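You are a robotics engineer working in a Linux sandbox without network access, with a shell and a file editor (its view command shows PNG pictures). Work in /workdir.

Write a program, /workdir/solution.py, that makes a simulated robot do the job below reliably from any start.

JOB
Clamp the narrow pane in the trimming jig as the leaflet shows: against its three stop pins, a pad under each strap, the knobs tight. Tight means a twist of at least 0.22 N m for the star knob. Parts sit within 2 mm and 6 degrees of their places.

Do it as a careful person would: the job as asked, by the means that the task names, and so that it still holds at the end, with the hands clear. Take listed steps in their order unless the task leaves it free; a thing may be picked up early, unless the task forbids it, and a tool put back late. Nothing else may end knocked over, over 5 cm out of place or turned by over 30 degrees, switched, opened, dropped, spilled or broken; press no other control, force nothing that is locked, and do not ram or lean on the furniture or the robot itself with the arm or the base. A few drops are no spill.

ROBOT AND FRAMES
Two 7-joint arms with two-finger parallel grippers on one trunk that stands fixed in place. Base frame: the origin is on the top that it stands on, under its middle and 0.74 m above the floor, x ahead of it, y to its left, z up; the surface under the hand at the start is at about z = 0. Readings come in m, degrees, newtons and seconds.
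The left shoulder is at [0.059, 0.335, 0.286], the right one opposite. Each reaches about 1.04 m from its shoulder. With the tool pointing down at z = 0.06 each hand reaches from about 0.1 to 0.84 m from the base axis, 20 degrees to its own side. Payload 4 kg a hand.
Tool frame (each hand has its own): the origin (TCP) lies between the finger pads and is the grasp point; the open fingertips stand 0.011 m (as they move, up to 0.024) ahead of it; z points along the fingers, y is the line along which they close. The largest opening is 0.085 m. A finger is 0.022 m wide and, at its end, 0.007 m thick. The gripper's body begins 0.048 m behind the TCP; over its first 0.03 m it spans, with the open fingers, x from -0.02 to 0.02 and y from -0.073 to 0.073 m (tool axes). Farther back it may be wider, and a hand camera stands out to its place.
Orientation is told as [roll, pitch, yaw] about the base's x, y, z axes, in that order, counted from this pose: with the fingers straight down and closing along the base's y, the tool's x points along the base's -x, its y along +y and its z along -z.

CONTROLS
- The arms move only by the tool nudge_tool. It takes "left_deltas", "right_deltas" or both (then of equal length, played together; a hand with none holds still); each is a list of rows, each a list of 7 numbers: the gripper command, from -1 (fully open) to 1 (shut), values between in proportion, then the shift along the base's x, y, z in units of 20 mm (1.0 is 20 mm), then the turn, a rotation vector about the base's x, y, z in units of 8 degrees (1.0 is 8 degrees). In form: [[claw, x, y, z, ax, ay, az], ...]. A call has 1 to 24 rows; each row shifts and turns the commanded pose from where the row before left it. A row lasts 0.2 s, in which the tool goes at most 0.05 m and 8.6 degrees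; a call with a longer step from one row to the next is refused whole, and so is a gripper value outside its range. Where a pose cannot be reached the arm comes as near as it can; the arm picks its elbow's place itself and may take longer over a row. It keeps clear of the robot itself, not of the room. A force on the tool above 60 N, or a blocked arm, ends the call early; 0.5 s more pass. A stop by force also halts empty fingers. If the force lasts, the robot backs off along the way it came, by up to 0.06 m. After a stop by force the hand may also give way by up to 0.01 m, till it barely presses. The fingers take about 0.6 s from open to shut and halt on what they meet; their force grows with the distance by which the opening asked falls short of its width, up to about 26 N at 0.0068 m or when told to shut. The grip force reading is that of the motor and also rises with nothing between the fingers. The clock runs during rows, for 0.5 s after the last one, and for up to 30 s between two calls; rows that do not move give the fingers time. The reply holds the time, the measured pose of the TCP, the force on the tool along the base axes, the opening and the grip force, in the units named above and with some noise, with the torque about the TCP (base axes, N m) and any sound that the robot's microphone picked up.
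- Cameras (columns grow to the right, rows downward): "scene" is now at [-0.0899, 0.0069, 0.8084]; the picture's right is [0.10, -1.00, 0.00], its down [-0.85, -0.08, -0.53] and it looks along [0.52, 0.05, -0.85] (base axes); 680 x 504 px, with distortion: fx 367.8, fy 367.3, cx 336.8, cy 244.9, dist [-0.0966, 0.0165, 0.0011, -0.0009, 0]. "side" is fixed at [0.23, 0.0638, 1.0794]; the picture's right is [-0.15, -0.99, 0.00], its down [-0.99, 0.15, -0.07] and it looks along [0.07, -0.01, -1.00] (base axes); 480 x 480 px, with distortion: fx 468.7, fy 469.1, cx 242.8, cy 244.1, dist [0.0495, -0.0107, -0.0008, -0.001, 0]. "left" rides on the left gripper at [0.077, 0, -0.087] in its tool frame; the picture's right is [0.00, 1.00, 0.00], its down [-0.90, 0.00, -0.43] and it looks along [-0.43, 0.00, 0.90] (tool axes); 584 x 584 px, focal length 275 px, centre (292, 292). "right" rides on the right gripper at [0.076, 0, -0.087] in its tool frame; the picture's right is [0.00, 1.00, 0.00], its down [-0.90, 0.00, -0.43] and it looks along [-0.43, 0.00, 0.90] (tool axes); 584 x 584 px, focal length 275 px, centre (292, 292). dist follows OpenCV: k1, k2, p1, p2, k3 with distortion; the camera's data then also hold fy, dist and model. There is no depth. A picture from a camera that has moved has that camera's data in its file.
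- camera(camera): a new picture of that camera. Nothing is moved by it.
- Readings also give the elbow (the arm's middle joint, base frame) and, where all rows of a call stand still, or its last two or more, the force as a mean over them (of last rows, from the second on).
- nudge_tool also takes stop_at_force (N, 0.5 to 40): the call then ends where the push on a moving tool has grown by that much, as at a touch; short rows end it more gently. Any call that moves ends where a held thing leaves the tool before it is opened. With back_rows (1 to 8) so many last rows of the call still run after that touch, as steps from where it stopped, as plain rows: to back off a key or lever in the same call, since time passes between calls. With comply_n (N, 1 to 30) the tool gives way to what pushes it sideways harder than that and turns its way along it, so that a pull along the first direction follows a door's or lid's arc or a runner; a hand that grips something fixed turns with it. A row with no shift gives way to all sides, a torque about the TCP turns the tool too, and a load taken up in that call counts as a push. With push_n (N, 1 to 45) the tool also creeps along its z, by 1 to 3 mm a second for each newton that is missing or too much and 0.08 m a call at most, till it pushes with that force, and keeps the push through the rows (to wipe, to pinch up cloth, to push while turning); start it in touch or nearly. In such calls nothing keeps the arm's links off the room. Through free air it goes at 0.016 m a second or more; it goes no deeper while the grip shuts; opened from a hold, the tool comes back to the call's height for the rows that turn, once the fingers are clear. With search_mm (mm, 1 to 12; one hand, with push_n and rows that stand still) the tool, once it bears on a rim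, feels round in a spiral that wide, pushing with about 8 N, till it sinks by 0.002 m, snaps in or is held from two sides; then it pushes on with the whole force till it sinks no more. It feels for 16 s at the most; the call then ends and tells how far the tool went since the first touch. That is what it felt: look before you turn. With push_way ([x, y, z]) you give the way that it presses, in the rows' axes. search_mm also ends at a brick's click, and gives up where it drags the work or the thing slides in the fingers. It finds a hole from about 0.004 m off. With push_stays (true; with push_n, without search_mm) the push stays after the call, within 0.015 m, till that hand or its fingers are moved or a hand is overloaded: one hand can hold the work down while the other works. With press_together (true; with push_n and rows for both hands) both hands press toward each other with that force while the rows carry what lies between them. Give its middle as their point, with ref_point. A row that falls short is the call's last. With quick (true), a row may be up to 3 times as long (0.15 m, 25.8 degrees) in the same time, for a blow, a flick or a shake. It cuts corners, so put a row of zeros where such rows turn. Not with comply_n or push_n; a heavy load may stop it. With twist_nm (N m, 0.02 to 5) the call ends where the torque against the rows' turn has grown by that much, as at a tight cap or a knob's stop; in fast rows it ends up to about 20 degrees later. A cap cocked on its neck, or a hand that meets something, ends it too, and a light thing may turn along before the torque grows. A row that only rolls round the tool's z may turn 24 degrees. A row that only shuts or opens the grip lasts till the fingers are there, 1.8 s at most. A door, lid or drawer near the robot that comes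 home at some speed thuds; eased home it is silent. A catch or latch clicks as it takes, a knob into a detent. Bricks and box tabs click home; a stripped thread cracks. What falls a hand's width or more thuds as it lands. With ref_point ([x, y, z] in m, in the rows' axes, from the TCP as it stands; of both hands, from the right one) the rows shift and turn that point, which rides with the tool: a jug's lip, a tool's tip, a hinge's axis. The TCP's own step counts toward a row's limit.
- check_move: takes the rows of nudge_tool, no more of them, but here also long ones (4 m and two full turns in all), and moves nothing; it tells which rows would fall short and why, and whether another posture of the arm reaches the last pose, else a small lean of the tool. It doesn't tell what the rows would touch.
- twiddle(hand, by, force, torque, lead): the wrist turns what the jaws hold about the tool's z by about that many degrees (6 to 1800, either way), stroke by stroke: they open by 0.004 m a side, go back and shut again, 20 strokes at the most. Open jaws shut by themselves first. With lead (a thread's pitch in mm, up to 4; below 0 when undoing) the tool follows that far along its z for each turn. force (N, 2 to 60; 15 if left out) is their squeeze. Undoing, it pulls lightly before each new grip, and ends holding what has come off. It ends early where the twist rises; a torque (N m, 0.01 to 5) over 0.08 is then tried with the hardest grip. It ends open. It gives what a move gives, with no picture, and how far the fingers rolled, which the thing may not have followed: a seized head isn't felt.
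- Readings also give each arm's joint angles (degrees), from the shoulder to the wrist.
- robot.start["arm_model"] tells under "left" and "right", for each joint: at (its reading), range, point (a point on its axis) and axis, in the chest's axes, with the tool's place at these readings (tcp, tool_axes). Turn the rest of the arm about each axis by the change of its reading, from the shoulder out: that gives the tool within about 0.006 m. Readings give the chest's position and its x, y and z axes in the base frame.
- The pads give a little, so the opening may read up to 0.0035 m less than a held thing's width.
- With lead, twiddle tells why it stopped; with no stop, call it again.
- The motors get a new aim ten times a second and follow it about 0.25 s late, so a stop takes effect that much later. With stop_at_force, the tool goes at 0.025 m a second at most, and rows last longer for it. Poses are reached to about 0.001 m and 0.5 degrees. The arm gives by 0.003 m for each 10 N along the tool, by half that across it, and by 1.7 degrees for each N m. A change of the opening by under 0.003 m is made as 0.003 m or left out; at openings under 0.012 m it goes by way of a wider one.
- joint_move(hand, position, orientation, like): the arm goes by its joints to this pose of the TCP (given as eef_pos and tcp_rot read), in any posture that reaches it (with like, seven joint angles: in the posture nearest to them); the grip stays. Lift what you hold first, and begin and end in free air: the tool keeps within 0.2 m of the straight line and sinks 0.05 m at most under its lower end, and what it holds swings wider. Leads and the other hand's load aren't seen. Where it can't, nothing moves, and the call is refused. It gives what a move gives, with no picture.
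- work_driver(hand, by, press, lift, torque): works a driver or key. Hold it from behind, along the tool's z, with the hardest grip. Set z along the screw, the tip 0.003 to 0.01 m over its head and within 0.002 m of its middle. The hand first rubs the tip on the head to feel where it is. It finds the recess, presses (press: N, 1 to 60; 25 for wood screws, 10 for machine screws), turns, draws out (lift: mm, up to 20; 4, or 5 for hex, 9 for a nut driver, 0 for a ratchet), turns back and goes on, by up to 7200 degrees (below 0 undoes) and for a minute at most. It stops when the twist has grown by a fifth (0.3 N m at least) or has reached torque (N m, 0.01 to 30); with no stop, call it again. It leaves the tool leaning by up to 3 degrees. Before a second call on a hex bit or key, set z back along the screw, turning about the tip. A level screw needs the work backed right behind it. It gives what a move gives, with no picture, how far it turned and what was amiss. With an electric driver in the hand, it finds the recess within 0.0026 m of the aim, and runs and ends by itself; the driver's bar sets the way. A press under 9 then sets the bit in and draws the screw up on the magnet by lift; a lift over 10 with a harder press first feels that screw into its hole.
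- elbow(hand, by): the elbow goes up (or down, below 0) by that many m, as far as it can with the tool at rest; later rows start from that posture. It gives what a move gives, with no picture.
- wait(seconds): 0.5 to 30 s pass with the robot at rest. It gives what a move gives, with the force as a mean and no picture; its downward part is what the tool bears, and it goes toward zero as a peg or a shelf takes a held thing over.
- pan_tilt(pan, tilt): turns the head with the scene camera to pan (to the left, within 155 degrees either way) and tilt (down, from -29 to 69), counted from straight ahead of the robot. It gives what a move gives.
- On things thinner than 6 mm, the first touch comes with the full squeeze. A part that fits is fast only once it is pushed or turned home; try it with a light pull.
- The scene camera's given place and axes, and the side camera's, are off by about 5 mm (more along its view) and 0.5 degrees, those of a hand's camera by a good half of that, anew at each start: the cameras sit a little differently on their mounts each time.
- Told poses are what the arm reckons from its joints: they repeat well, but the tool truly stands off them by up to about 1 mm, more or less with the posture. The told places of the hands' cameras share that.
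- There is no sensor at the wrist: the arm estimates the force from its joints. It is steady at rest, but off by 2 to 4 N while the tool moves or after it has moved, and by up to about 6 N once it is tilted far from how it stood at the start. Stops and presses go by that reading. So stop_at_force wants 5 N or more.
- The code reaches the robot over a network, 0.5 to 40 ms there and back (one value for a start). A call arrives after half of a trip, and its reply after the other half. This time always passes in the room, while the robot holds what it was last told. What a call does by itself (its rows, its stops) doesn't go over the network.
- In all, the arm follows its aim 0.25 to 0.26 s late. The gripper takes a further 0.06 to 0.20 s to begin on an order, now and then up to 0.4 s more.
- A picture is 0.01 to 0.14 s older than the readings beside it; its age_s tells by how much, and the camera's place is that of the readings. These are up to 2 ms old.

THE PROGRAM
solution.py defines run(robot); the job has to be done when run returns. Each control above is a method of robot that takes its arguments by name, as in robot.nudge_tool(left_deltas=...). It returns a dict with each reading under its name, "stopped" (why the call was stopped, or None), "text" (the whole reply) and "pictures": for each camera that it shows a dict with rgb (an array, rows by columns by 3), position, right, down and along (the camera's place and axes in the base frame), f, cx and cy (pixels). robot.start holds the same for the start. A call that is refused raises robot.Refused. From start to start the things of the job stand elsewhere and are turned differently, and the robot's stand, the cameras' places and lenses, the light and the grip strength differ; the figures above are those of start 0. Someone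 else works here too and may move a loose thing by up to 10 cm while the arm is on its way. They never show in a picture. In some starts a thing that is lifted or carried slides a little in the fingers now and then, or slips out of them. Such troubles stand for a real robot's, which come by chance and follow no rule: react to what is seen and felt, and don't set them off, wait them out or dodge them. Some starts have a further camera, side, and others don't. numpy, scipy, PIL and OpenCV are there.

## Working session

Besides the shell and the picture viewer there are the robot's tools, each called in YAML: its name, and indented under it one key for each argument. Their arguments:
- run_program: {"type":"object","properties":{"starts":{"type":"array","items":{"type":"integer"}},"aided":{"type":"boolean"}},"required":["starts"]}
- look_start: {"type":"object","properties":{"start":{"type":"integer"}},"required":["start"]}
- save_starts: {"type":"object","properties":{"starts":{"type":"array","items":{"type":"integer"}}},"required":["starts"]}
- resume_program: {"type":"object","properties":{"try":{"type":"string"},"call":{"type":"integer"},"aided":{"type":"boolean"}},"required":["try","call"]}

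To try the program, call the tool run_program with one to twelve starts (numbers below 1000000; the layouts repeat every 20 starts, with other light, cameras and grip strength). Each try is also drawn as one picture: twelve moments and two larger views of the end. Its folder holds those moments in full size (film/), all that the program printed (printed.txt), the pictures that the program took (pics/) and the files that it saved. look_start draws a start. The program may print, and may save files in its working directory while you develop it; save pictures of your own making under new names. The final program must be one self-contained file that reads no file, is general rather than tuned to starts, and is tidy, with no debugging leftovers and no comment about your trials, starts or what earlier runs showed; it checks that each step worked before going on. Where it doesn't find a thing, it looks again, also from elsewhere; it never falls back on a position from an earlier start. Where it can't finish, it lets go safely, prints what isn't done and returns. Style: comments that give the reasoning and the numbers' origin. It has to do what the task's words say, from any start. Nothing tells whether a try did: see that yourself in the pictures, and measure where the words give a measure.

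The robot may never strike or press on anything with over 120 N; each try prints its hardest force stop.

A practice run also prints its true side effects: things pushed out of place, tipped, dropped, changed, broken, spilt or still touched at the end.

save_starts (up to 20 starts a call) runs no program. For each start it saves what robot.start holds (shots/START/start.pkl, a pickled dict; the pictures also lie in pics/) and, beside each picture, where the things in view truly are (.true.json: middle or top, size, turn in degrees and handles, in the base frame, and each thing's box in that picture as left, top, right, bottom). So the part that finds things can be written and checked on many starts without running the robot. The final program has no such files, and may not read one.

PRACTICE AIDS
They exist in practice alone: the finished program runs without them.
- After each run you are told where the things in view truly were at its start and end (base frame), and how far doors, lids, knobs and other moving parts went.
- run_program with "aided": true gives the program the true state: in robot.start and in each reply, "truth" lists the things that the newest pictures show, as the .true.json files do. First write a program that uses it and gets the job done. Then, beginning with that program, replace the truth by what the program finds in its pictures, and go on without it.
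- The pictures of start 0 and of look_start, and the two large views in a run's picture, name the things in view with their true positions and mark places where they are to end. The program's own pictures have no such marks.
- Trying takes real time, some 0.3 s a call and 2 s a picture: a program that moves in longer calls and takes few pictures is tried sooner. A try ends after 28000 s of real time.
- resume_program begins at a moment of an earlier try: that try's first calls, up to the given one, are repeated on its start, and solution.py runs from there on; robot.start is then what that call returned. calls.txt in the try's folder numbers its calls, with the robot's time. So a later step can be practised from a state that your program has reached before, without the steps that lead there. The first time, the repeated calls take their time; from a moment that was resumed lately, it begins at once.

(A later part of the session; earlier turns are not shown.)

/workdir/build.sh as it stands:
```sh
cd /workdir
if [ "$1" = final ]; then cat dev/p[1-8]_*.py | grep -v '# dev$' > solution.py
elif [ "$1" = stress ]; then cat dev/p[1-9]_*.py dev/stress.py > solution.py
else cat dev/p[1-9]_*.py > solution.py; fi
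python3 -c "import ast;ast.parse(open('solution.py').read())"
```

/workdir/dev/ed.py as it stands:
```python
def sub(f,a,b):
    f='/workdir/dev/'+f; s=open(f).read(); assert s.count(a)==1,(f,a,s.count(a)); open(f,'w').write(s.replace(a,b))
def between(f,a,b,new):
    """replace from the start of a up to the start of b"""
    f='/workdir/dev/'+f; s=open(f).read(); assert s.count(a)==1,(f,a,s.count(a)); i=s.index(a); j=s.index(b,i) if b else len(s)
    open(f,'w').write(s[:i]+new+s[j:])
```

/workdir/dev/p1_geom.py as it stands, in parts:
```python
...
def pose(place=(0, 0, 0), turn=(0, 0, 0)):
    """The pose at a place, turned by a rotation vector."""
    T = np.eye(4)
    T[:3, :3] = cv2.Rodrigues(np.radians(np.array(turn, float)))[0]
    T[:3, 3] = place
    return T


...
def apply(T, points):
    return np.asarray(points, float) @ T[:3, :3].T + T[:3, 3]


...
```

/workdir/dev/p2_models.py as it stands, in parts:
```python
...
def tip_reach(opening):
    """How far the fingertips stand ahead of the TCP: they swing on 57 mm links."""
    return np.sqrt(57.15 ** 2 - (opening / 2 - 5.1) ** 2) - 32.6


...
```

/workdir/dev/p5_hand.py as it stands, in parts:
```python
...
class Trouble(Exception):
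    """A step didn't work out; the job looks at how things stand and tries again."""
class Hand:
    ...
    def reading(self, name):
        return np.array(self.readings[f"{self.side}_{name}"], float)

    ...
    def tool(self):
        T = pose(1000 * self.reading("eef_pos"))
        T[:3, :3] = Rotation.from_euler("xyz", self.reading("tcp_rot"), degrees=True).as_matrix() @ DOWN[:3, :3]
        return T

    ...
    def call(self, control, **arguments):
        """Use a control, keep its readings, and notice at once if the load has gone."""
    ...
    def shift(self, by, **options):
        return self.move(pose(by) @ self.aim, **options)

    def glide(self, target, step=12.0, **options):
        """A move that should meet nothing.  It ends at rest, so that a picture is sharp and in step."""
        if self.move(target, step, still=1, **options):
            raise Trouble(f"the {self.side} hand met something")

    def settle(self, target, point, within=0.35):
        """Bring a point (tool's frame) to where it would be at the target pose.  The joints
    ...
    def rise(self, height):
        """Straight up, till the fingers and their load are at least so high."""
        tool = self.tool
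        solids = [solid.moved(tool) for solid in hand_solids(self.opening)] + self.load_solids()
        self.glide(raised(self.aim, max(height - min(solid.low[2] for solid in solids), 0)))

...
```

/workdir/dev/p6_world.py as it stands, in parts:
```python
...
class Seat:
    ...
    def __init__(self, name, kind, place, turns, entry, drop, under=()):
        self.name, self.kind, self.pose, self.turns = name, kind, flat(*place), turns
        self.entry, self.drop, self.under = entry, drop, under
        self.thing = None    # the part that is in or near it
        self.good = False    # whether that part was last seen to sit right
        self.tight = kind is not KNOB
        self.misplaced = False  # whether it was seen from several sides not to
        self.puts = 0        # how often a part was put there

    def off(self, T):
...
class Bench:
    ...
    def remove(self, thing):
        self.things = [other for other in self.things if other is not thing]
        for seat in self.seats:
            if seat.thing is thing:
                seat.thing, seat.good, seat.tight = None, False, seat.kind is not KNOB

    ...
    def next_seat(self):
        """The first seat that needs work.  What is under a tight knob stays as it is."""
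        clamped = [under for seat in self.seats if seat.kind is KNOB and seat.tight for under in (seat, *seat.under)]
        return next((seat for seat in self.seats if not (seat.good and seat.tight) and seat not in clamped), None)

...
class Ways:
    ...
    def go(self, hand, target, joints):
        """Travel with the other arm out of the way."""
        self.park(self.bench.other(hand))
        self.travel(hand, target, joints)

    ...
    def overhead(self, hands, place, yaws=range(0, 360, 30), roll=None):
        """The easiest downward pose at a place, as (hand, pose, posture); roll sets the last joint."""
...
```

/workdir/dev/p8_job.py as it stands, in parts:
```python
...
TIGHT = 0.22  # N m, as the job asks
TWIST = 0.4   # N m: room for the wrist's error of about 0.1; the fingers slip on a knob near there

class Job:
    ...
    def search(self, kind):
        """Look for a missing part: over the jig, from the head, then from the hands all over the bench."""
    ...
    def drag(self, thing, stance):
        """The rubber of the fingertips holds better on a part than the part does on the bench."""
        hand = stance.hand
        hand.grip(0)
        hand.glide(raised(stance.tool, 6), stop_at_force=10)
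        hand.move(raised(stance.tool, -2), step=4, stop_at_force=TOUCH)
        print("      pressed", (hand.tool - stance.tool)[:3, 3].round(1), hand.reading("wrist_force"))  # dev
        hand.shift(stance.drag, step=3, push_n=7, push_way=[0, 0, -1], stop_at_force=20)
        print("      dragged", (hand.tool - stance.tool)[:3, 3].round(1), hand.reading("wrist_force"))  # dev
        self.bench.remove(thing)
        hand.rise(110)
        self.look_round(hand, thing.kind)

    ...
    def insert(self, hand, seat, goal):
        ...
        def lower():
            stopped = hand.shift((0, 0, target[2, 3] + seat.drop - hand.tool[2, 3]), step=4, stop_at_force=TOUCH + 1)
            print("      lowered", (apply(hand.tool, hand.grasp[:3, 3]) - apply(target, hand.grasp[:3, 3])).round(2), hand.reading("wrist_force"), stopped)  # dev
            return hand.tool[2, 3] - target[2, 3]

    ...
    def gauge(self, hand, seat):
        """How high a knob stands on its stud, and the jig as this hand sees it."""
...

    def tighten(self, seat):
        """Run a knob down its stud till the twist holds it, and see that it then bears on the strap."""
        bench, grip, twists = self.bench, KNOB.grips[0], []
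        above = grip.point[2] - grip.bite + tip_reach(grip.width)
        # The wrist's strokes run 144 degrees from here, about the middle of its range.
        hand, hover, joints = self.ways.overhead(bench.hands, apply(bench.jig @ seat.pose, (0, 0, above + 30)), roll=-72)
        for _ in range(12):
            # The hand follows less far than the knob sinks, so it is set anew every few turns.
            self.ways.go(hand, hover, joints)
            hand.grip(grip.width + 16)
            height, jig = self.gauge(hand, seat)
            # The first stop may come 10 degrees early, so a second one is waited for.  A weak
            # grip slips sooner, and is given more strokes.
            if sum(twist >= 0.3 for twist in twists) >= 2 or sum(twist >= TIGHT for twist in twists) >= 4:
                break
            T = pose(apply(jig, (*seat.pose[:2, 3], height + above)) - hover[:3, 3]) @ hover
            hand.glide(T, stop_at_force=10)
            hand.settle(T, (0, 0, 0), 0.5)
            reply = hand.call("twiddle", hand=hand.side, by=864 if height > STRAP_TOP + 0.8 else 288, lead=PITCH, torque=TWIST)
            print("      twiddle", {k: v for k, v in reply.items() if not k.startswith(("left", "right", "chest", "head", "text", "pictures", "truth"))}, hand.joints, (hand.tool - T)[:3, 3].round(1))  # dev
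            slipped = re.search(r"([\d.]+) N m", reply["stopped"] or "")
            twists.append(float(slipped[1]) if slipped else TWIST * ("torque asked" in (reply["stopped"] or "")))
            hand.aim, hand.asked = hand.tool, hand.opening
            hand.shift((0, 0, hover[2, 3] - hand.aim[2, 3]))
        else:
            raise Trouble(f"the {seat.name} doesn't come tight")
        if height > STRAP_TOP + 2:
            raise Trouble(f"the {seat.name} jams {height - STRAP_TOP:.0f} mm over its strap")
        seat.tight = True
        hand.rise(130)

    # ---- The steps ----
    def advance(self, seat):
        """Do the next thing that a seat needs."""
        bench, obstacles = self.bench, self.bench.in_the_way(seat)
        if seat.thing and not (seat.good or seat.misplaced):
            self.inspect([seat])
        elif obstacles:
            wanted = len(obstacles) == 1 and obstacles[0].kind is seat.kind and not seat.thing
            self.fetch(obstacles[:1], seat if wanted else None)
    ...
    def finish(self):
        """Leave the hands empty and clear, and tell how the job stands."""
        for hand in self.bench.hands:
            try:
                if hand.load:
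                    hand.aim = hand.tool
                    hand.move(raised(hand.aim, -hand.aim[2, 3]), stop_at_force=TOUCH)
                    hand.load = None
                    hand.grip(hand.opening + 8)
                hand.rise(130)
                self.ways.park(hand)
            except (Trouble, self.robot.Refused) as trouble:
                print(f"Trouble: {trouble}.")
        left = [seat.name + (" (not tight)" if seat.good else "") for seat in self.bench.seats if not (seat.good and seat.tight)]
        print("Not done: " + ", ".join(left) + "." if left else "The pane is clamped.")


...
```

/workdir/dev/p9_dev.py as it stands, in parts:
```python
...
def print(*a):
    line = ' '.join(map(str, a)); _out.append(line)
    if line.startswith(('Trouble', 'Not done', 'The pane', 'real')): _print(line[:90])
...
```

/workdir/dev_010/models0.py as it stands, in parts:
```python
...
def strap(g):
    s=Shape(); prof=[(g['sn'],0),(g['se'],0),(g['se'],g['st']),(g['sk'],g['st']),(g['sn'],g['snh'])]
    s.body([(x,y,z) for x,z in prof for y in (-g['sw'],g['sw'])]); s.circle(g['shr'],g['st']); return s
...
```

```bash
cd /workdir; cat dev/p7_plan.py dev/p9_dev.py dev/stress.py
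```

```text
# ----------------------------------------------------------------------------
# Choosing a hand and a grip.
# ----------------------------------------------------------------------------
HOVER = 80.0     # a part is first looked at from this far over the grip
OVER_JIG = 86.0  # a load passes over the jig this high: 12 mm over a tightened knob
# About the line along which the jaws close; above 0 the camera is on the upper side.  A lean
# reaches near the shoulder, far out or under the leaflet, and lets a fallen part be turned up.
LEANS = (0, 15, -15, 30, -30, 45, 60)
SLOPE = 0.68     # the sine of the steepest that line may be; beyond it the knuckles meet the bench

# A hand at a tool pose: its posture a little higher up, and by how much its jaws may be
# wider than the part.  With drag, it doesn't grip the part but pulls it that way.
Stance = collections.namedtuple("Stance", "cost hand tool width spare joints drag", defaults=[None])


def backed(tool, by):
    """A tool drawn back from a grip: upwards, but square to the line along which its jaws close."""
    return pose(by * unit(EZ - tool[2, 1] * tool[:3, 1])) @ tool


def lowest(solids):
    return min(solid.low[2] for solid in solids)


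def shortfall(tool, width, floor):
    """How far a tool has to rise for its slightly opened fingertips to stay 2 mm over a floor."""
    tips = corners((-11, 11), (-width / 2 - 11, width / 2 + 11), (tip_reach(width),))
    return max(floor + 2 - apply(tool, tips)[:, 2].min(), 0)


def grips_on(thing):
    """The tool poses that grip a thing as it lies, with their widths and costs."""
    floor = lowest(thing.solids)
    for grip in thing.kind.grips:
        axis, point = thing.T[:3, :3] @ grip.axis, apply(thing.T, grip.point)
        for across, lean in itertools.product((axis, -axis), LEANS) if abs(axis[2]) < SLOPE else ():
            T = DOWN @ pose(turn=(0, lean, 0))
            # A leaning finger holds with its lower corner, 11 mm from its middle.
            corner, hold = apply(T, [(-x * np.clip(lean / full, -1, 1), 0, tip_reach(grip.width))
                                     for x, full in ((11, 1), (8, 30))])
            T[:3, 3] = -hold[0], 0, -grip.bite - corner[2]
            T = flat(*point, heading(across) - 90) @ pose(turn=(90 - angle_between(across, EZ), 0, 0)) @ T
            short = shortfall(T, grip.width, floor) / norm(across[:2])
            if short < 5:  # which leaves a bite of 3 mm on the pane, the flattest part
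                yield backed(T, short), grip.width, grip.cost


def lean_cost(tool):
    """Upright is surest; with the camera on the low side it sees less and comes near the bench."""
    lean, camera_low, slope = lean_of(tool), tool[2, 0] < -0.05, abs(tool[2, 1])
    return lean / 10 * (1 + camera_low / 2) + 3 * slope if lean < (52 if camera_low else 65) and slope < SLOPE else np.inf


def cheapest(options):
    return min(filter(None, options), key=lambda option: option[0], default=None)


class Planner:
    """Plans how a thing gets to a seat (with none, out of the way), for the bench as it stands now."""

    def __init__(self, ways, thing, seat):
        self.ways, self.bench, self.thing, self.seat = ways, ways.bench, thing, seat
        self.others = self.bench.standing(thing) + TRUNK + [hand.arm.column for hand in self.bench.hands]
        self.known = {}

    def stance(self, hand, tool, width, rise):
        """How a hand can come down by rise to a pose, or None."""
        key = hand.side, width, (tool.round(2) + 0.0).tobytes()
            self.known[key] = self._stance(hand, tool, width, rise) if lean_cost(tool) < np.inf else None

    def _stance(self, hand, tool, width, rise):
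        joints, cost = self.ways.posture(hand, backed(tool, rise), tool)
        if cost > 8:
            return None
        # The sizes of the hand's body are less sure than those of the fingers.
        body = [solid.moved(tool) for solid in [PALM] + WRIST]
        near = [solid for solid in self.others if (solid.low[:2] < tool[:2, 3] + 260).all() and (solid.high[:2] > tool[:2, 3] - 260).all()]
        room = min(clearance(body, near, 14), lowest(body)) - 8
        margin, spare = max((min(room, spare / 2, clearance([solid.moved(tool) for solid in finger_solids(round(width + spare))], near, 6)), spare)
                            for spare in (12, 8, 5))
        # Fingers are set down within 1 mm.  Once the part is in them, a plan isn't given up for a hair.
        if margin < (0.7 if hand.load else 1.4):
            return None
        return Stance(cost + lean_cost(tool) + (6 - margin) / 2, hand, tool, width, spare, joints)

    def seating(self, hand, grasp, width):
        """The stances in which a hand with this grasp puts the part into its seat."""
        goals = [self.bench.jig @ self.seat.pose @ flat(0, 0, self.seat.drop, turn) for turn in self.seat.turns] if self.seat else []
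        return filter(None, (self.stance(hand, goal @ inv(grasp), width, OVER_JIG - goal[2, 3]) for goal in goals))

    def spots(self):
        """Free places on the bench from which a hand can take the part to its seat, first those
        that both hands reach with ease."""
        kind, hands = self.thing.kind, self.bench.hands
        places = corners(np.arange(200.0, 580, 20), self.bench.jig[1, 3] + np.arange(-440.0, 441, 20), (5,))
        # Room for the part, and beside it for fingers that come at it from any side.
        free = np.min([solid.gap(places) for solid in self.others], 0) - norm(kind.rests[0].half)
        reach = np.array([np.linalg.norm((places - hand.arm.shoulder)[:, :2], axis=1) for hand in hands])
        cost = np.maximum(np.abs(reach - 470) - 120, 0).sum(0) + 4 * np.maximum(60 - free, 0)
        cost += np.linalg.norm(places - self.thing.middle, axis=1) / 10
        cost[free < 20] = np.inf
        spots = []
        while cost.min() < np.inf and len(spots) < 5:
            spot = places[cost.argmin(), :2]
            cost[np.linalg.norm(places[:, :2] - spot, axis=1) < 80] = np.inf
            there = Thing(kind, kind.rests[0], flat(*spot) @ kind.rests[0].T, 1.0, 0.0)
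            if not self.seat or self.best_grip(there, self.seating, 0, first=True):
                spots.append(spot)
        return spots

    def setting_down(self, hand, grasp, width, attitudes, further=()):
        """The stances in which a hand with this grasp puts the part on the best free place that
        serves; with further, it has to be able to go on from there in one of those ways."""
        poses = []
        for attitude in attitudes:
            T = pose(turn=attitude)
            points = np.vstack([solid.points for solid in self.thing.kind.shape.placed(T)])
            tool = flat(*-points.mean(0)[:2], -points[:, 2].min()) @ T @ inv(grasp)
            # Where a leaning finger reaches lower than the part does, the part drops the last few mm.
            if lean_cost(tool) < np.inf and shortfall(tool, width, 0) < 7:
                poses.append(raised(tool, shortfall(tool, width, 0)))
        for spot in self.spots if poses else ():
            tools = (flat(*spot, 0, yaw) @ T for T in sorted(poses, key=lean_cost)[:2] for yaw in range(0, 360, 45))
            stances = [stance for stance in (self.stance(hand, tool, width, CARRY + 4) for tool in tools)
                       if stance and (not further or self.goes_on(stance.tool @ grasp, further))]
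            if stances:
                return stances
        return []

    def goes_on(self, T, further):
        """Whether the part, let go at T, can go on in one of some ways.  A round part's spin hardly matters."""
        kind = self.thing.kind
        key = len(further), (np.r_[T[:2, 3] / 20, 4 * T[:3, 2], 4 * T[:3, 0] * (kind.rests[0].period >= 180)].round() + 0.0).tobytes()
            there = Thing(kind, None, raised(T, -lowest(kind.shape.placed(T))), 1.0, 0.0)
            self.known[key] = any(self.best_grip(there, onward, first=True) for onward in further[::-1])

    def onward(self):
        """Where the part may go, in the order of preference: into its seat; else onto the bench, to be
        gripped afresh there: upright, toppling upright, halfway to upright, or just as it lies now.
        One that leans on others shifts as it is gripped, so it never goes straight to its seat."""
        kind = self.thing.kind
        ways = [self.seating] + [functools.partial(self.setting_down, attitudes=each) for each in ([(0, 0, 0)], kind.toppling)]
        for each in (kind.halfway, [turn_of(self.thing.rest.T)]):
            ways.append(functools.partial(self.setting_down, attitudes=each, further=tuple(ways)))
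        return ways[self.thing.askew:]

    def best_grip(self, thing, onward, most=90, first=False):
        """The best stance, or else the first, of those that lean no more than most, for a thing
        that is to go on in one way."""
        best, least = None, np.inf
        for tool, width, extra in sorted(grips_on(thing), key=lambda grip: grip[2] + lean_cost(grip[0])):
            for hand in self.bench.hands if extra + lean_cost(tool) < least and lean_of(tool) < most + 1 else ():
                stance = self.stance(hand, tool, width, HOVER)
                if stance:
                    cost = stance.cost + extra + self.ways.effort(hand, stance.joints) - 4 * is_over(hand, tool)
                    then = cost < least and cheapest(onward(hand, inv(tool) @ thing.T, width))
                    if then and cost + then.cost < least:
                        best, least = stance, -np.inf if first else cost + then.cost
        return best

    def pick(self):
        """The best stance for gripping the thing so that it can go on, or None."""
        return next(filter(None, (self.best_grip(self.thing, onward) for onward in self.onward())), None)

    def drag(self):
        """For a thing that lies too close to others for the fingers: the best stance for pressing the shut
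        fingertips on it and pulling it 30 mm, away from them and towards a free place, or None."""
        solids, options = self.thing.solids, []
        walls = [solid for solid in self.others if solid.high[2] > lowest(solids) + 2]

        def gap(way):
            return clearance([solid.moved(pose(way)) for solid in solids], walls, 25)

        def merit(way):
            return gap(way) - min((norm((self.thing.middle + way)[:2] - spot) for spot in self.spots), default=0) / 4

        for way in ring(30, 0, count=16):
            gain = merit(way) - merit(0 * way)
            if gain > 2 and min(gap(share * way) for share in (0.2, 0.6, 1)) > min(gap(0 * way), 2) - 0.5:
                spot = self.thing.middle[:2] + way[:2] / 10
                under = corners(spot[0] + np.arange(-8, 9, 4), spot[1] + np.arange(-8, 9, 4), np.arange(0, 100, 0.5))
                top = max(under[solid.gap(under) < 0, 2].max(initial=0) for solid in solids)
                for hand, yaw, lean in itertools.product(self.bench.hands, range(0, 360, 30), (0, 20, 40)):
                    tool = flat(*spot, top + 11 * np.sin(np.radians(lean)), yaw) @ DOWN @ pose(turn=(0, lean, 0)) @ pose(-tip_reach(0) * EZ)
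                    start = self.stance(hand, tool, 0, HOVER)
                    if start and self.stance(hand, pose(way) @ tool, 0, HOVER):
                        cost = start.cost + self.ways.effort(hand, start.joints) - 4 * is_over(hand, tool) - gain / 2
                        options.append(start._replace(cost=cost, drag=way))
        return cheapest(options)

    def put(self, hand):
        """The best stance for putting a hand's load down, and whether that is in the seat."""
        for onward in self.onward():
            stance = cheapest(stance._replace(cost=stance.cost + self.ways.effort(hand, stance.joints))
                              for stance in onward(hand, hand.grasp, hand.width))
            if stance:
                return stance, onward == self.seating
        raise Trouble(f"the {hand.side} hand has nowhere to put the {self.thing.kind.name}")


def is_over(hand, tool):
    """Whether a hand hovers so near a grip that it can go on by small steps."""
    return norm((backed(tool, HOVER) - hand.tool)[:3, 3]) < 25 and norm(turn_of(tool @ inv(hand.tool))) < 14


# ---- development only ----
import pickle, time
_run = run
_print = print
_out = []
def print(*a):
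    line = ' '.join(map(str, a)); _out.append(line)
    if line.startswith(('Trouble', 'Not done', 'The pane', 'real')): _print(line[:90])
class Recorder:
    def __init__(s, robot):
        s.r, s.start, s.Refused, s.log, s.last, s.n = robot, robot.start, robot.Refused, [], dict(robot.start), 0
        s.trail = []
    def __getattr__(s, name):
        def call(**kw):
            s.n += 1
            r = getattr(s.r, name)(**kw)
            s.last.update(r)
            if name != 'camera': s.trail.append((s.n, name, {k: (np.round(np.sum(v, 0), 2).tolist() if k.endswith('deltas') else v) for k, v in kw.items()}, r['text'][:900]))
            if name == 'camera' and 'truth' in r: s.last['truth_of'] = r['truth']
            if name == 'camera':
                s.log.append(dict(n=s.n, cam=kw['camera'], read={k: v for k, v in s.last.items() if k not in ('pictures', 'text', 'arm_model')}))
                print('      [pic %d call %d]' % (len(s.log) - 1, s.n))
            return r
        return call
def run(robot):
    np.set_printoptions(suppress=True, linewidth=200)
    rec = Recorder(robot); t0 = time.time(); c0 = time.process_time()
    try: _run(rec)
    finally:
        pickle.dump(dict(log=rec.log, arm_model=robot.start.get('arm_model')), open('log.pkl', 'wb'))
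        open('trail.txt', 'w').write(''.join('## %d %s %s\n%s\n' % t for t in rec.trail))
        open('dev.txt', 'w').write('\n'.join(_out) + '\n')
        print('real %.0f cpu %.0f' % (time.time() - t0, time.process_time() - c0))

# ---- stress: drop loads on purpose (practice only) ----
_go = Ways.go
_drops = collections.Counter()
_rng = None
STRESS = dict(p=0.5, most=1, modes=['lift', 'lift', 'way', 'way', 'jig', 'tumble', 'tumble'])
def go(self, hand, target, joints):
    global _rng
    b = self.bench
    if _rng is None: _rng = np.random.default_rng(int(abs(b.robot.start['left_eef_pos'][0] * 1e4 + b.robot.start['right_eef_pos'][1] * 1e6)))
    start = hand.tool
    if hand.load and b.on_jig(target[:3, 3]) and norm((start - target)[:2, 3]) > 60:
        key = hand.load.kind.name, sum(s.thing is not None for s in b.seats)
        _drops[key] += 1
        if _drops[key] <= STRESS['most'] and _rng.random() < STRESS['p']:
            mode = _rng.choice(STRESS['modes'])
            way = unit((target - start)[:3, 3] * (1, 1, 0)); v = _rng.uniform(0.3, 1.2)
            try:
                if mode == 'jig':
                    _go(self, hand, target, joints)
                    back = -way * _rng.uniform(20, 150) + np.r_[_rng.normal(0, 12, 2), 0]
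                    hand.glide(pose(back - 30 * way) @ hand.aim @ flat(0, 0, 0, _rng.uniform(-25, 25)))
                elif mode == 'lift':
                    v = _rng.uniform(0, 0.3)
                else:
                    place = start[:3, 3] + _rng.uniform(0.1, 0.6) * (target - start)[:3, 3]; place[2] = max(place[2], 95)
                    _go(self, *self.overhead([hand], place))
                    if mode == 'tumble':
                        hand.glide(raised(hand.aim, 30) @ pose(turn=(_rng.uniform(-35, 35), _rng.uniform(-40, 50), 0)))
            except (Trouble, b.robot.Refused) as e:
                print('      stress skipped', e)
                if not hand.load: raise
                return _go(self, hand, target, joints)
            name = hand.load.kind.name
            print('DROP', mode, name, hand.tool[:3, 3].round())
            claw = 1 - 2 * (hand.width + 14) / OPEN
            rows = [[1.0, *map(float, way * v), 0, 0, 0]] + [[float(claw), *map(float, way * v), 0, 0, 0]] * 3
            hand.load = None
            hand.call('nudge_tool', **{hand.side + '_deltas': rows})
            hand.aim = hand.tool; hand.asked = hand.opening
            raise Trouble(f'DROPPED {name}')
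    _go(self, hand, target, joints)
Ways.go = go
```

```bash
cd /workdir/dev; python3 - <<'EOF'
from ed import sub, between
between('p8_job.py', '    def tighten(self, seat):', '    # ---- The steps ----', '''    def tighten(self, seat):
        """Run a knob down its stud till it turns no further, and see that it then bears on the strap."""
        bench, grip = self.bench, KNOB.grips[0]
        above = grip.point[2] - grip.bite + tip_reach(grip.width)
        # The wrist's strokes run 144 degrees from here, about the middle of its range.
        hand, hover, joints = self.ways.overhead(bench.hands, apply(bench.jig @ seat.pose, (0, 0, above + 30)), roll=-72)
        height, twist, stalls = np.inf, 0, []  # stalls are the twists met since the knob last sank
        for _ in range(10):
            # The hand follows less far than the knob sinks, so it is set anew after every 3 mm.
            self.ways.go(hand, hover, joints)
            hand.grip(grip.width + 16)
            before, (height, jig) = height, self.gauge(hand, seat)
            stalls = stalls + [twist] if height > before - 0.6 else [twist] * bool(twist)
            # The first stop may come 10 degrees early, so a second one is waited for.  A weak grip
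            # slips instead, yet gains some 2 degrees with each stroke, so it gets a third pass;
            # many more would work the pads out of place.
            if stalls.count(TWIST) == 2 or len(stalls) == 3:
                break
            T = pose(apply(jig, (*seat.pose[:2, 3], height + above)) - hover[:3, 3]) @ hover
            hand.glide(T, stop_at_force=10)
            hand.settle(T, (0, 0, 0), 0.5)
            reply = hand.call("twiddle", hand=hand.side, by=864, lead=PITCH, torque=TWIST, force=60 if stalls else 15)
            print("      twiddle", {k: v for k, v in reply.items() if not k.startswith(("left", "right", "chest", "head", "text", "pictures", "truth"))}, hand.joints, (hand.tool - T)[:3, 3].round(1))  # dev
            why = reply["stopped"] or ""
            slipped = re.search(r"([\\d.]+) N m", why)
            twist = float(slipped[1]) if slipped else TWIST * ("torque asked" in why)
            hand.aim, hand.asked = hand.tool, hand.opening
            hand.shift((0, 0, hover[2, 3] - hand.aim[2, 3]))
        if height > STRAP_TOP + 2 or not stalls:
            raise Trouble(f"the {seat.name} doesn't come down on its strap")
        seat.twist = max(stalls)
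        hand.rise(130)

''')
sub('p6_world.py', '''        self.thing = None    # the part that is in or near it
        self.good = False    # whether that part was last seen to sit right
        self.tight = kind is not KNOB
        self.misplaced = False  # whether it was seen from several sides not to
        self.puts = 0        # how often a part was put there
''', '''        self.thing = None       # the part that is in or near it
        self.good = False       # whether that part was last seen to sit right
        self.misplaced = False  # whether it was seen from several sides not to
        self.puts = 0           # how often a part was put there
        self.twist = None       # for a knob that has been run down, the twist at which it stopped
''')
sub('p6_world.py', 'seat.thing, seat.good, seat.tight = None, False, seat.kind is not KNOB', 'seat.thing, seat.good, seat.twist = None, False, None')
sub('p6_world.py', '''        clamped = [under for seat in self.seats if seat.kind is KNOB and seat.tight for under in (seat, *seat.under)]
        return next((seat for seat in self.seats if not (seat.good and seat.tight) and seat not in clamped), None)''',
'''        clamped = [under for seat in self.seats if seat.twist is not None for under in (seat, *seat.under)]
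        return next((seat for seat in self.seats if (seat.kind is KNOB or not seat.good) and seat not in clamped), None)''')
sub('p8_job.py', '''        left = [seat.name + (" (not tight)" if seat.good else "") for seat in self.bench.seats if not (seat.good and seat.tight)]
''', '''        left = [seat.name + " (not tight)" * seat.good for seat in self.bench.seats
                if not seat.good or (seat.kind is KNOB and (seat.twist or 0) < TIGHT)]
''')
sub('p8_job.py', '''            stopped = hand.shift((0, 0, target[2, 3] + seat.drop - hand.tool[2, 3]), step=4, stop_at_force=TOUCH + 1)
''', '''            hand.shift((0, 0, target[2, 3] + seat.drop - hand.tool[2, 3]), step=4, stop_at_force=TOUCH + 1)
''')
sub('p8_job.py', 'hand.reading("wrist_force"), stopped)  # dev', 'hand.reading("wrist_force"))  # dev')
sub('p8_job.py', 'TWIST = 0.4   # N m: room for the wrist\'s error of about 0.1; the fingers slip on a knob near there', 'TWIST = 0.4   # N m: room for the wrist\'s error of about 0.1; a weak grip slips on a knob near 0.3')
EOF
grep -n "tight" p*.py | grep -v '"""' ; cat ed.py; cd ..; sh build.sh; cat dev/p1_geom.py
```

```text
p7_plan.py:7:OVER_JIG = 86.0  # a load passes over the jig this high: 12 mm over a tightened knob
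p8_job.py:335:    def tighten(self, seat):
p8_job.py:378:            self.tighten(seat)
p8_job.py:443:        left = [seat.name + " (not tight)" * seat.good for seat in self.bench.seats
def sub(f,a,b):
    f='/workdir/dev/'+f; s=open(f).read(); assert s.count(a)==1,(f,a,s.count(a)); open(f,'w').write(s.replace(a,b))
def between(f,a,b,new):
    """replace from the start of a up to the start of b"""
    f='/workdir/dev/'+f; s=open(f).read(); assert s.count(a)==1,(f,a,s.count(a)); i=s.index(a); j=s.index(b,i) if b else len(s)
    open(f,'w').write(s[:i]+new+s[j:])
import collections
import functools
import itertools
import re

import cv2
import numpy as np
from scipy.spatial import ConvexHull
from scipy.spatial.transform import Rotation

# ----------------------------------------------------------------------------
# Poses.  Lengths are mm and angles degrees everywhere; a pose is a 4x4 matrix.
# ----------------------------------------------------------------------------
EX, EY, EZ = np.eye(3)


def unit(v):
    v = np.asarray(v, float)
    return v / np.maximum(np.linalg.norm(v, axis=-1, keepdims=True), 1e-12)


def wrap(angle, period=360.0):
    return (angle + period / 2) % period - period / 2


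def pose(place=(0, 0, 0), turn=(0, 0, 0)):
    """The pose at a place, turned by a rotation vector."""
    T = np.eye(4)
    T[:3, :3] = cv2.Rodrigues(np.radians(np.array(turn, float)))[0]
    T[:3, 3] = place
    return T


def flat(x, y, z=0.0, yaw=0.0):
    return pose((x, y, z), (0, 0, yaw))


def raised(T, dz):
    return flat(0, 0, dz) @ T


def inv(T):
    out = np.eye(4)
    out[:3, :3] = T[:3, :3].T
    out[:3, 3] = -T[:3, :3].T @ T[:3, 3]
    return out


def apply(T, points):
    return np.asarray(points, float) @ T[:3, :3].T + T[:3, 3]


def turn_of(R):
    return np.degrees(Rotation.from_matrix(R[:3, :3]).as_rotvec())


def axis_turns(angles, axis):
    """Rotation matrices about "z" or "y"."""
    c, s = np.cos(np.radians(angles)), np.sin(np.radians(angles))
    i, j = (0, 1) if axis == "z" else (2, 0)
    R = np.tile(np.eye(3), (len(angles), 1, 1))
    R[:, i, i], R[:, j, j], R[:, j, i], R[:, i, j] = c, c, s, -s
    return R


def heading(v):
    return np.degrees(np.arctan2(v[1], v[0]))


def angle_between(a, b):
    return np.degrees(np.arccos(np.clip(unit(a) @ unit(b), -1, 1)))


def lean_of(tool):
    """How far a tool is from pointing straight down."""
    return angle_between(tool[:3, 2], -EZ)


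def norm(v):
    return float(np.linalg.norm(v))


# ----------------------------------------------------------------------------
# Shapes: convex solids (for hiding and for clearance) and the edges they show.
# ----------------------------------------------------------------------------
def corners(xs, ys, zs):
    return np.array(list(itertools.product(xs, ys, zs)), float)


def ring(radius, z, centre=(0, 0), count=24):
    a = np.arange(count) * 2 * np.pi / count
    return np.c_[centre[0] + radius * np.cos(a), centre[1] + radius * np.sin(a), np.full(count, float(z))]


class Solid:
    """A convex body: its corners, the planes that bound it, and a wire of points on its skin."""

    def __init__(self, points, spacing=4.0):
        self.points = np.asarray(points, float)
        hull = ConvexHull(self.points)
        self.planes = hull.equations[np.unique(hull.equations.round(3) + 0.0, axis=0, return_index=True)[1]]
        pairs = {tuple(sorted(pair)) for face in hull.simplices for pair in itertools.combinations(face, 2)}
        wire = np.vstack([np.linspace(a, b, int(norm(b - a) / spacing) + 2) for a, b in self.points[list(pairs)]])
        self.wire = np.vstack([self.points, wire[np.unique((wire / spacing).round(), axis=0, return_index=True)[1]]])
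        self.low, self.high = self.points.min(0), self.points.max(0)

    def moved(self, T):
        out = object.__new__(Solid)
        out.points, out.wire = apply(T, self.points), apply(T, self.wire)
        out.low, out.high = out.points.min(0), out.points.max(0)
        normals = self.planes[:, :3] @ T[:3, :3].T
        out.planes = np.c_[normals, self.planes[:, 3] - normals @ T[:3, 3]]
        return out

    def gap(self, points):
        """How far points are outside (a lower bound; below 0 inside)."""
        return (points @ self.planes[:, :3].T + self.planes[:, 3]).max(-1)

    def hides(self, points, eye, grow=0.0):
        """Which sight lines from the points to the eye pass through the body."""
        start = points @ self.planes[:, :3].T + self.planes[:, 3] - grow
        slope = self.planes[:, :3] @ eye + self.planes[:, 3] - grow - start
        cross = -start / np.where(np.abs(slope) < 1e-9, 1e-9, slope)
        enter = np.where(slope < -1e-9, cross, 0).max(1, initial=0)
        leave = np.where(slope >= -1e-9, cross, 1).min(1, initial=1)
        return enter < leave


def clearance(solids, others, enough):
    """The least gap between two sets of solids, counted up to enough."""
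    least = enough
    for a, b in itertools.product(solids, others):
        if max((a.low - b.high).max(), (b.low - a.high).max()) < least:
            least = min(least, a.gap(b.wire).min(), b.gap(a.wire).min())
    return least


def rod(a, b, radius):
    """An eight-sided prism round the capsule from a to b."""
    way = unit(np.subtract(b, a))
    side = unit(np.cross(way, EX if abs(way[0]) < 0.9 else EY))
    rim = ring(radius * 1.05, 0, count=8) @ np.array([side, np.cross(way, side), way])
    return Solid(np.vstack([a + rim - 0.4 * radius * way, b + rim + 0.4 * radius * way,
                            a - radius * way, b + radius * way]), 25.0)


class Shape:
    """Solids and sample points on edges.  An edge has a way (its tangent) and the
    normals of its two faces; the outline of a cylinder is kept as axis and radius."""

    def __init__(self, spacing=2.0):
        self.spacing = spacing
        self.solids = []
        self.rows = np.zeros((0, 15))
        self.likeness = lambda view, T: 1.0  # a further test of a pose, where edges alone mislead

    def add(self, points, ways, face_a, face_b, weight, radius=0.0, outline=False):
        rows = np.zeros((len(points), 15))
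        rows[:, 0:3], rows[:, 3:6], rows[:, 6:9], rows[:, 9:12] = points, unit(ways), face_a, face_b
        rows[:, 12:] = weight, radius, outline
        self.rows = np.vstack([self.rows, rows])

    def _along(self, a, b):
        a, b = np.asarray(a, float), np.asarray(b, float)
        count = max(1, int(norm(b - a) / self.spacing + 0.27))
        return a + np.outer((np.arange(count) + 1.0) / (count + 1), b - a), b - a

    def line(self, a, b, face_a=EZ, face_b=EZ, weight=1.0):
        self.add(*self._along(a, b), face_a, face_b, weight)

    def loop(self, points, side=None, weight=1.0, face=EZ):
        """A level, anticlockwise polygon; side +1 if its walls face out, -1 if in."""
        for a, b in zip(points, np.roll(points, -1, 0)):
            self.line(a, b, face, face if side is None else side * unit(np.cross(b - a, EZ)), weight)

    def circle(self, radius, z, centre=(0, 0), face=EZ, wall=False, weight=1.0, count=24, outline=False):
        out = ring(1, 0, count=count)
        self.add(ring(radius, z, centre, count), np.cross(EZ, out), face, out if wall else face, weight, 0, outline)

    def flank(self, radius, z0, z1, centre=(0, 0), weight=1.0):
        for side in (-1, 1):
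            self.add(*self._along((*centre, z0), (*centre, z1)), EZ, EZ, weight, side * radius)

    def body(self, points, weight=1.0, foot=0.3):
        """A polyhedron with its sharp edges.  Those at its foot count less, since the
        shadow that gathers there blurs them."""
        solid = Solid(points, 2 * self.spacing)
        self.solids.append(solid)
        on = np.abs(solid.points @ solid.planes[:, :3].T + solid.planes[:, 3]) < 0.02
        low = solid.points[:, 2] < solid.points[:, 2].min() + 0.02
        for i, j in itertools.combinations(range(len(on)), 2):
            faces = solid.planes[on[i] & on[j], :3]
            if len(faces) == 2 and faces[0] @ faces[1] < 0.9:
                self.line(solid.points[i], solid.points[j], *faces, weight * (foot if low[i] and low[j] else 1))

    def fill(self, *points):
        self.solids.append(Solid(np.vstack(points)))

    def placed(self, T):
        return [solid.moved(T) for solid in self.solids]

    def edges(self, eye):
        """Edge points and ways as seen from an eye (shape's frame), and which face it."""
        points, ways, radius = self.rows[:, :3], self.rows[:, 3:6], self.rows[:, 13:14]
        sight = eye - points
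        across = sight - ways * (sight * ways).sum(1, keepdims=True)
        cos = np.minimum(np.abs(radius) / np.maximum(np.linalg.norm(across, axis=1, keepdims=True), 1e-6), 1)
        across = unit(across)
        points = points + np.abs(radius) * cos * across + radius * np.sqrt(1 - cos ** 2) * np.cross(ways, across)
        a, b = ((unit(sight) * self.rows[:, k:k + 3]).sum(1) > 0.02 for k in (6, 9))
        return points, ways, np.where(self.rows[:, 14] > 0, a ^ b, a | b) | (radius[:, 0] != 0)


def rectangle(x0, x1, y0, y1, z):
    return np.array([(x0, y0, z), (x1, y0, z), (x1, y1, z), (x0, y1, z)], float)
```

```bash
cd /workdir; cat dev/p2_models.py
```

```text
# ----------------------------------------------------------------------------
# The kit.  Sizes are those of the jig and its parts, measured on the real things;
# the places are those of the leaflet's view from above.  The jig's frame has its
# origin on the plate under the middle of the clamped pane, x towards the studs.
# ----------------------------------------------------------------------------
PLATE = 20.0                                        # height of the plate over the bench
HOLES = [(0.0, 84.3), (-36.3, 50.0), (-36.3, -50.0)]  # pane's half size + pin's radius + 0.3
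STUDS = [(44.0, 45.0), (44.0, -45.0)]
STUD_TOP = 47.0
SHANK = 14.0                                        # length of a pin's shank
GLASS = 7.5                                         # the glass's top over the pane's underside
HEEL = GLASS + 12.0                                 # pad's top, level with the heel blocks' seats
STRAP_TOP = HEEL + 12.0
THREAD = STUD_TOP - 6.0                             # a knob drops this far before its thread takes
PITCH = 1.25                                        # M8


def jig_shape():
    shape = Shape(4.0)
    shape.body(corners((-75, 95), (-125, 125), (-PLATE, 0)), foot=0.05)
    shape.loop(rectangle(-69.9, -58.1, -34.9, 34.9, 0))  # name plate
    shape.fill(corners((-69.9, -58.1), (-34.9, 34.9), (-1, 0)))
    for hole in HOLES:
        shape.circle(5.0, 0, hole, count=16)
        shape.circle(8.4, 0, hole)                       # bush
    for bolt in itertools.product((-61, 81), (-111, 111)):
        shape.fill(ring(9.5, 0, bolt, 8), ring(9.5, 7, bolt, 8))
    shape.spacing = 2.5
    for stud in STUDS:
        y = stud[1]
        shape.fill(ring(3.8, 0, stud, 12), ring(3.8, STUD_TOP, stud, 12))
        shape.flank(3.7, 0, STUD_TOP, stud)
        shape.fill(corners((66, 88), (y - 17, y + 17), (0, HEEL)))
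        for x, out in ((66.1, -EX), (88, EX)):
            shape.line((x, y - 12, HEEL), (x, y + 12, HEEL), out, EZ, 0.5)
            shape.line((x, y - 17, 0), (x, y + 17, 0), out, out, 0.5)
        for side in (-1, 1):                             # cheeks of the heel block
            wall = y + side * 16.9
            shape.fill(corners((66, 88), (wall, wall - side * 4), (0, 26)))
            shape.line((66, wall, 26), (88, wall, 26), side * EY, EZ)
            shape.line((66, wall, 0), (88, wall, 0), side * EY, side * EY, 0.5)
            for x, out in ((66.1, -EX), (88, EX)):
                shape.line((x, wall, 0), (x, wall, 26), out, side * EY)
    return shape


def pin_shape():
    """Origin at the shank's end.  The bare shank mirrors the bench, so it counts less."""
    shape = Shape(1.4)
    shape.fill(ring(9, SHANK, count=16), ring(9, 33, count=16), ring(8, 34, count=16))
    shape.fill(ring(4.7, 0, count=8), ring(4.7, SHANK, count=8))
    shape.flank(8.8, SHANK, 33)
    shape.circle(8.8, 33.1, wall=True, count=36, outline=True)
    shape.circle(8.8, SHANK + 0.4, face=-EZ, wall=True, count=36)
    shape.flank(4.7, 1, SHANK, weight=0.5)
    shape.circle(4.5, 0.5, face=-EZ, wall=True, weight=0.2)
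    shape.likeness = pin_likeness
    return shape


def pin_likeness(view, T):
    """The edges of a pin's head fit either way round.  Its top, though, is plain red, while
    its steel shank glints: its brightness varies by some 0.6 (as a logarithm) across it,
    that of bare ground by 0.1."""
    red = PIN.tint(*view.tints[:3])
    sight = unit(view.eye - apply(T, (0, 0, 24)))
    if T[:3, 2] @ sight > 0.45:
        points = apply(T, np.vstack([ring(radius, 34, count=8) for radius in (2, 5)]))
        share = ((view.sample(red, points, True) | ~view.sees(points)).mean() - 0.55) / 0.3
    else:
        across = np.outer(np.linspace(-4.5, 4.5, 13), unit(np.cross(T[:3, 2], sight)))
        points = apply(T, np.outer((2, 4, 6, 8), EZ))[:, None] + across
        glint = np.ptp(np.log(view.colours(view.project(points))[..., 2] + DARK), axis=1)
        share = (np.median(glint * ~view.sample(red, points, False).all(1)) - 0.1) / 0.2
    return 0.6 + 0.4 * np.clip(share, 0, 1)


def pane_shape():
    shape = Shape(3.0)
    shape.body(corners((-27, 27), (-75, 75), (0, 10.2)))
    shape.loop(rectangle(-21, 21, -69, 69, 10.2), weight=0.7)
    return shape


def pad_shape():
    shape = Shape(1.5)
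    shape.body(corners((-13.95, 13.95), (-19.95, 19.95), (0.1, 11.8)))
    return shape


def strap_shape():
    """Origin under the hole, x towards the heel; the nose tapers from above."""
    shape = Shape(2.0)
    profile = [(-52.9, 0), (39.9, 0), (39.9, 11.9), (-30.0, 11.9), (-52.9, 4.5)]
    shape.body([(x, y, z) for x, z in profile for y in (-10.95, 10.95)])
    shape.circle(4.6, 11.9, count=32)
    shape.circle(4.6, 0, face=-EZ, count=32)
    return shape


def nose_shape():
    """The edges at the strap's tip, which alone tell its top from its underside."""
    shape = strap_shape()
    shape.rows = shape.rows[shape.rows[:, 0] < -40]
    shape.rows[:, 12] = 1
    return shape


def knob_shape():
    """Origin under the hub, a lobe along x."""
    shape = Shape(2.0)
    a = np.arange(72) * np.pi / 36
    radius = 15.9 + 1.65 * np.cos(6 * a) + 0.15 * np.cos(12 * a)
    star = np.c_[radius * np.cos(a), radius * np.sin(a), 0 * a]
    ways = np.roll(star, -1, 0) - np.roll(star, 1, 0)
    for z, face in ((21.2, EZ), (9.2, -EZ)):
        shape.add(star + z * EZ, ways, face, unit(np.cross(ways, EZ)), 1.0, outline=True)
    shape.circle(4.1, 22.0, count=32)
    shape.circle(4.1, 0.0, face=-EZ)
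    shape.circle(10.3, 0.0, face=-EZ, wall=True, count=32)
    shape.flank(10.3, 0, 9, weight=0.5)
    for k in range(3):
        bar = [(x * k_, y * m, z) for x, y in ((17.3, 1.5), (12.2, 7)) for k_ in (-1, 1) for m in (-1, 1) for z in (9.2, 21.2)]
        shape.fill(apply(flat(0, 0, 0, 60 * k), bar))
    shape.fill(ring(10.3, 0, count=12), ring(10.3, 9, count=12))
    return shape


def knob_tint(a, b, light):
    """Orange patches, filled out to take in the steel hub of a knob that lies upside down."""
    orange = ((a > 0.16) & (a < 0.56) & (b > a - 0.3)).astype(np.uint8)
    patches = cv2.morphologyEx(orange, cv2.MORPH_OPEN, np.ones((3, 3), np.uint8))
    for outline in cv2.findContours(patches, cv2.RETR_EXTERNAL, cv2.CHAIN_APPROX_SIMPLE)[0]:
        cv2.fillConvexPoly(orange, cv2.convexHull(outline), 1)
    return orange > 0


def block_shape():
    shape = Shape(4.0)
    shape.body(corners((-22, 22), (-75, 75), (0, 20)))
    for y in BLOCK_HOLES:
        shape.circle(5.0, 20, (0, y), count=12)
    return shape


def leaflet_shape():
    """An A3 sheet on an easel, leaning back by 30 degrees; origin at the middle of its foot."""
    shape = Shape(12.0)
    shape.solids.append(Solid([(x, y, z) for x, z in ((0, 0), (193, 0), (160, 265), (153, 265))
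                               for y in (-212, 212)], 12.0))
    sheet = np.array([(0, -212, 1), (0, 212, 1), (153, 212, 265), (153, -212, 265)], float)
    for a, b in zip(sheet, np.roll(sheet, 1, 0)):
        shape.line(a, b, unit((-265, 0, 153)), unit((-265, 0, 153)))
    return shape


BLOCK_HOLES = (-50.0, 0.0, 50.0)
JIG, LEAFLET, NOSE = jig_shape(), leaflet_shape(), nose_shape()
PLATE_TOP = Solid(corners((-73, 93), (-123, 123), (-0.1, 0)))


class Rest:
    """A way in which a part can lie.  T takes the part to a frame on the ground under
    its coloured bulk, whose half sizes are half; period is its symmetry about the vertical."""

    def __init__(self, name, turn, middle, half, period):
        self.name, self.half, self.period = name, np.array(half[:2], float), period
        self.height = half[2]
        self.T = flat(0, 0, self.height) @ pose(turn=turn) @ pose(-np.array(middle, float))


# A way to hold a part: a point of it and an axis along which the jaws close there, its width,
# how far the fingertips reach down past the point, and a cost for the less sure ways.
Grip = collections.namedtuple("Grip", "point axis width bite cost")


class Kind:
    """A kind of part.  tint(a, b, light) picks its pixels from their red-green ratio,
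    green-blue ratio and brightness, each as a logarithm relative to the bench's wood,
    which takes out the light and the camera's cast; grey parts can't be told from the
    jig that way.  Where one grip can't turn a part upright, it is put down in an attitude
    (a rotation vector) from which it is toppling upright, or in which it stays halfway."""

    def __init__(self, name, shape, tint, rests, grips=(), toppling=(), halfway=(), grey=False):
        self.name, self.shape, self.tint, self.rests = name, shape, tint, rests
        self.grips, self.toppling, self.halfway, self.grey = grips, toppling, halfway, grey

    def nearest_rest(self, T):
        return max(self.rests, key=lambda rest: T[2, :3] @ rest.T[2, :3])


SPOKES = ring(1, 0, count=12)
PIN = Kind(
    "stop pin", pin_shape(), lambda a, b, light: a > 0.52,
    [Rest("upright", (0, 0, 0), (0, 0, 24), (9, 9, 24), 0),
     Rest("on its side", (0, 90, 0), (0, 0, 24), (10, 9, 9), 360),
     Rest("upside down", (180, 0, 0), (0, 0, 24), (9, 9, 10), 0)],
    # The higher grip keeps a leaning finger's corner off the plate.
    [Grip((0, 0, z), axis, 18, 7.5, cost) for z, cost in ((24, 0), (28, 1)) for axis in SPOKES[:6]]
    # By its ends, it can be taken from beside a wall.
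    + [Grip((0, y, 17), EZ, 34, 7.5, 3) for y in (-5, 5)],
    halfway=90 * SPOKES)
PANE = Kind(
    "pane", pane_shape(), lambda a, b, light: (a + b < -0.25) | (light < -0.7),
    [Rest("upright", (0, 0, 0), (0, 0, 7), (27, 75, 7), 180)],
    [Grip((0, y, 6), EX, 54, 4, abs(y) / 10) for y in (0, -22, 22, -45, 45)], grey=True)
PAD = Kind(
    "pad", pad_shape(), lambda a, b, light: (light > 0.15) & (a + b > -0.36) & (a + b < -0.1),
    [Rest("upright", (0, 0, 0), (0, 0, 11), (14, 20, 11), 180),
     Rest("on its side", (0, 90, 0), (-13, 0, 6), (6, 20, 27), 180),
     Rest("on end", (90, 0, 0), (0, 19, 6), (14, 6, 39), 180)],
    # Shallow, so that the fingertips stay over the pane's frame; off the middle, they miss the pins.
    [Grip((0, y, 6), EX, 28, 1.5, abs(y) / 30) for y in (0, -9, 9)] + [Grip((0, 0, 6), EY, 40, 1.5, 2)],
    toppling=45 * SPOKES[::3])
STRAP = Kind(
    "strap", strap_shape(), lambda a, b, light: (a + b < -0.27) & (light < 0.45),
    [Rest("upright", (0, 0, 0), (-6.5, 0, 10), (46.5, 11, 10), 360),
     Rest("upside down", (180, 0, 0), (-6.5, 0, 2), (46.5, 11, 10), 360),
     Rest("on its side", (90, 0, 0), (-6.5, 9, 6), (46.5, 6, 20), 360),
     Rest("on its side", (-90, 0, 0), (-6.5, -9, 6), (46.5, 6, 20), 360)],
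    [Grip((x, 0, 6), EY, 22, 4, abs(x + 3) / 10) for x in (-3, -22, 22)] + [Grip((-3, 0, 6), EZ, 12, -1, 0)],
    # It topples upright from a roll under 61 degrees, and from a pitch under 82.
    toppling=[(50, 0, 0), (-50, 0, 0), (0, 70, 0), (0, -70, 0)], grey=True)
KNOB = Kind(
    "star knob", knob_shape(), knob_tint,
    [Rest("upright", (0, 0, 0), (0, 0, 18), (14, 14, 18), 60),
     Rest("upside down", (180, 0, 0), (0, 0, 14), (14, 14, 8), 60),
     Rest("leaning", (0, 53, 0), (0, 0, 16), (14, 14, 18), 360),
     Rest("leaning", (53, 0, 0), (0, 0, 16), (14, 14, 18), 360),
     Rest("on its side", (0, 90, 0), (0, 0, 15), (6, 15, 17.2), 360),
     Rest("on its side", (90, 0, 0), (0, 0, 15), (15, 6, 17.2), 360)],
    # Every other axis runs between the lobes, where each finger bears on two of them.
    [Grip((0, 0, 15.5), SPOKES[k], 34.4, 7, 1 - k % 2) for k in range(6)],
    halfway=90 * SPOKES)
BLOCK = Kind(
    "pin block", block_shape(), lambda a, b, light: (light > 0.17) & (a + b < -0.3),
    [Rest("upright", (0, 0, 0), (0, 0, 19), (22, 75, 19), 180)], grey=True)
KINDS = (BLOCK, PANE, PIN, KNOB, PAD, STRAP)


# ----------------------------------------------------------------------------
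# The robot's own body, from its description and from pictures of it.
# ----------------------------------------------------------------------------
OPEN = 85.0


def tip_reach(opening):
    """How far the fingertips stand ahead of the TCP: they swing on 57 mm links."""
    return np.sqrt(57.15 ** 2 - (opening / 2 - 5.1) ** 2) - 32.6


@functools.lru_cache(None)
def finger_solids(opening):
    tip, y = tip_reach(opening), opening / 2
    links = [(11.0, [(y, tip), (y + 7, tip), (y, tip - 38), (y + 7, tip - 38)]),
             (7.5, [(y + 7, tip - 3), (y + 11.5, tip - 9), (y + 15, tip - 40), (y + 7, tip - 40)]),
             (19.5, [(y + 1, tip - 39), (y + 14, tip - 39), (y + 14, tip - 48), (6, -85), (22, -85)]),
             (14.0, [(y + 13, tip - 39), (y + 31, tip - 43), (y + 32, tip - 54), (66, -90), (30, -90)])]
    return [Solid([(k * x, side * y, z) for y, z in outline for k in (-1, 1)])
            for x, outline in links for side in (-1, 1)]


PALM = Solid(np.vstack([corners((-20, 20), (-30, 30), (-48,)), ring(38, -75, count=12), ring(38, -85, count=12)]), 6.0)
WRIST = [Solid(np.vstack([ring(40, -85, count=12), ring(48, -160, count=12), ring(48, -310, count=12)]), 15.0),
         Solid(corners((35, 96), (-22, 22), (-114, -80)), 10.0),    # hand camera
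         Solid(corners((-56, -30), (-24, 24), (-116, -75)), 10.0),  # box opposite it
         Solid(corners((35, 76), (-49, 49), (-168, -124)), 12.0)]   # the wrist's sensor head
TRUNK = [Solid(np.vstack([ring(62, 0, count=12), ring(62, 95, count=12)]), 15.0),
         Solid(corners((-110, 100), (-27, 27), (70, 122)), 15.0),
         rod(np.array([-10.0, 0, 110]), np.array([-150.0, 0, 520]), 30)]


def hand_solids(opening):
    return finger_solids(int(round(opening))) + [PALM] + WRIST
```

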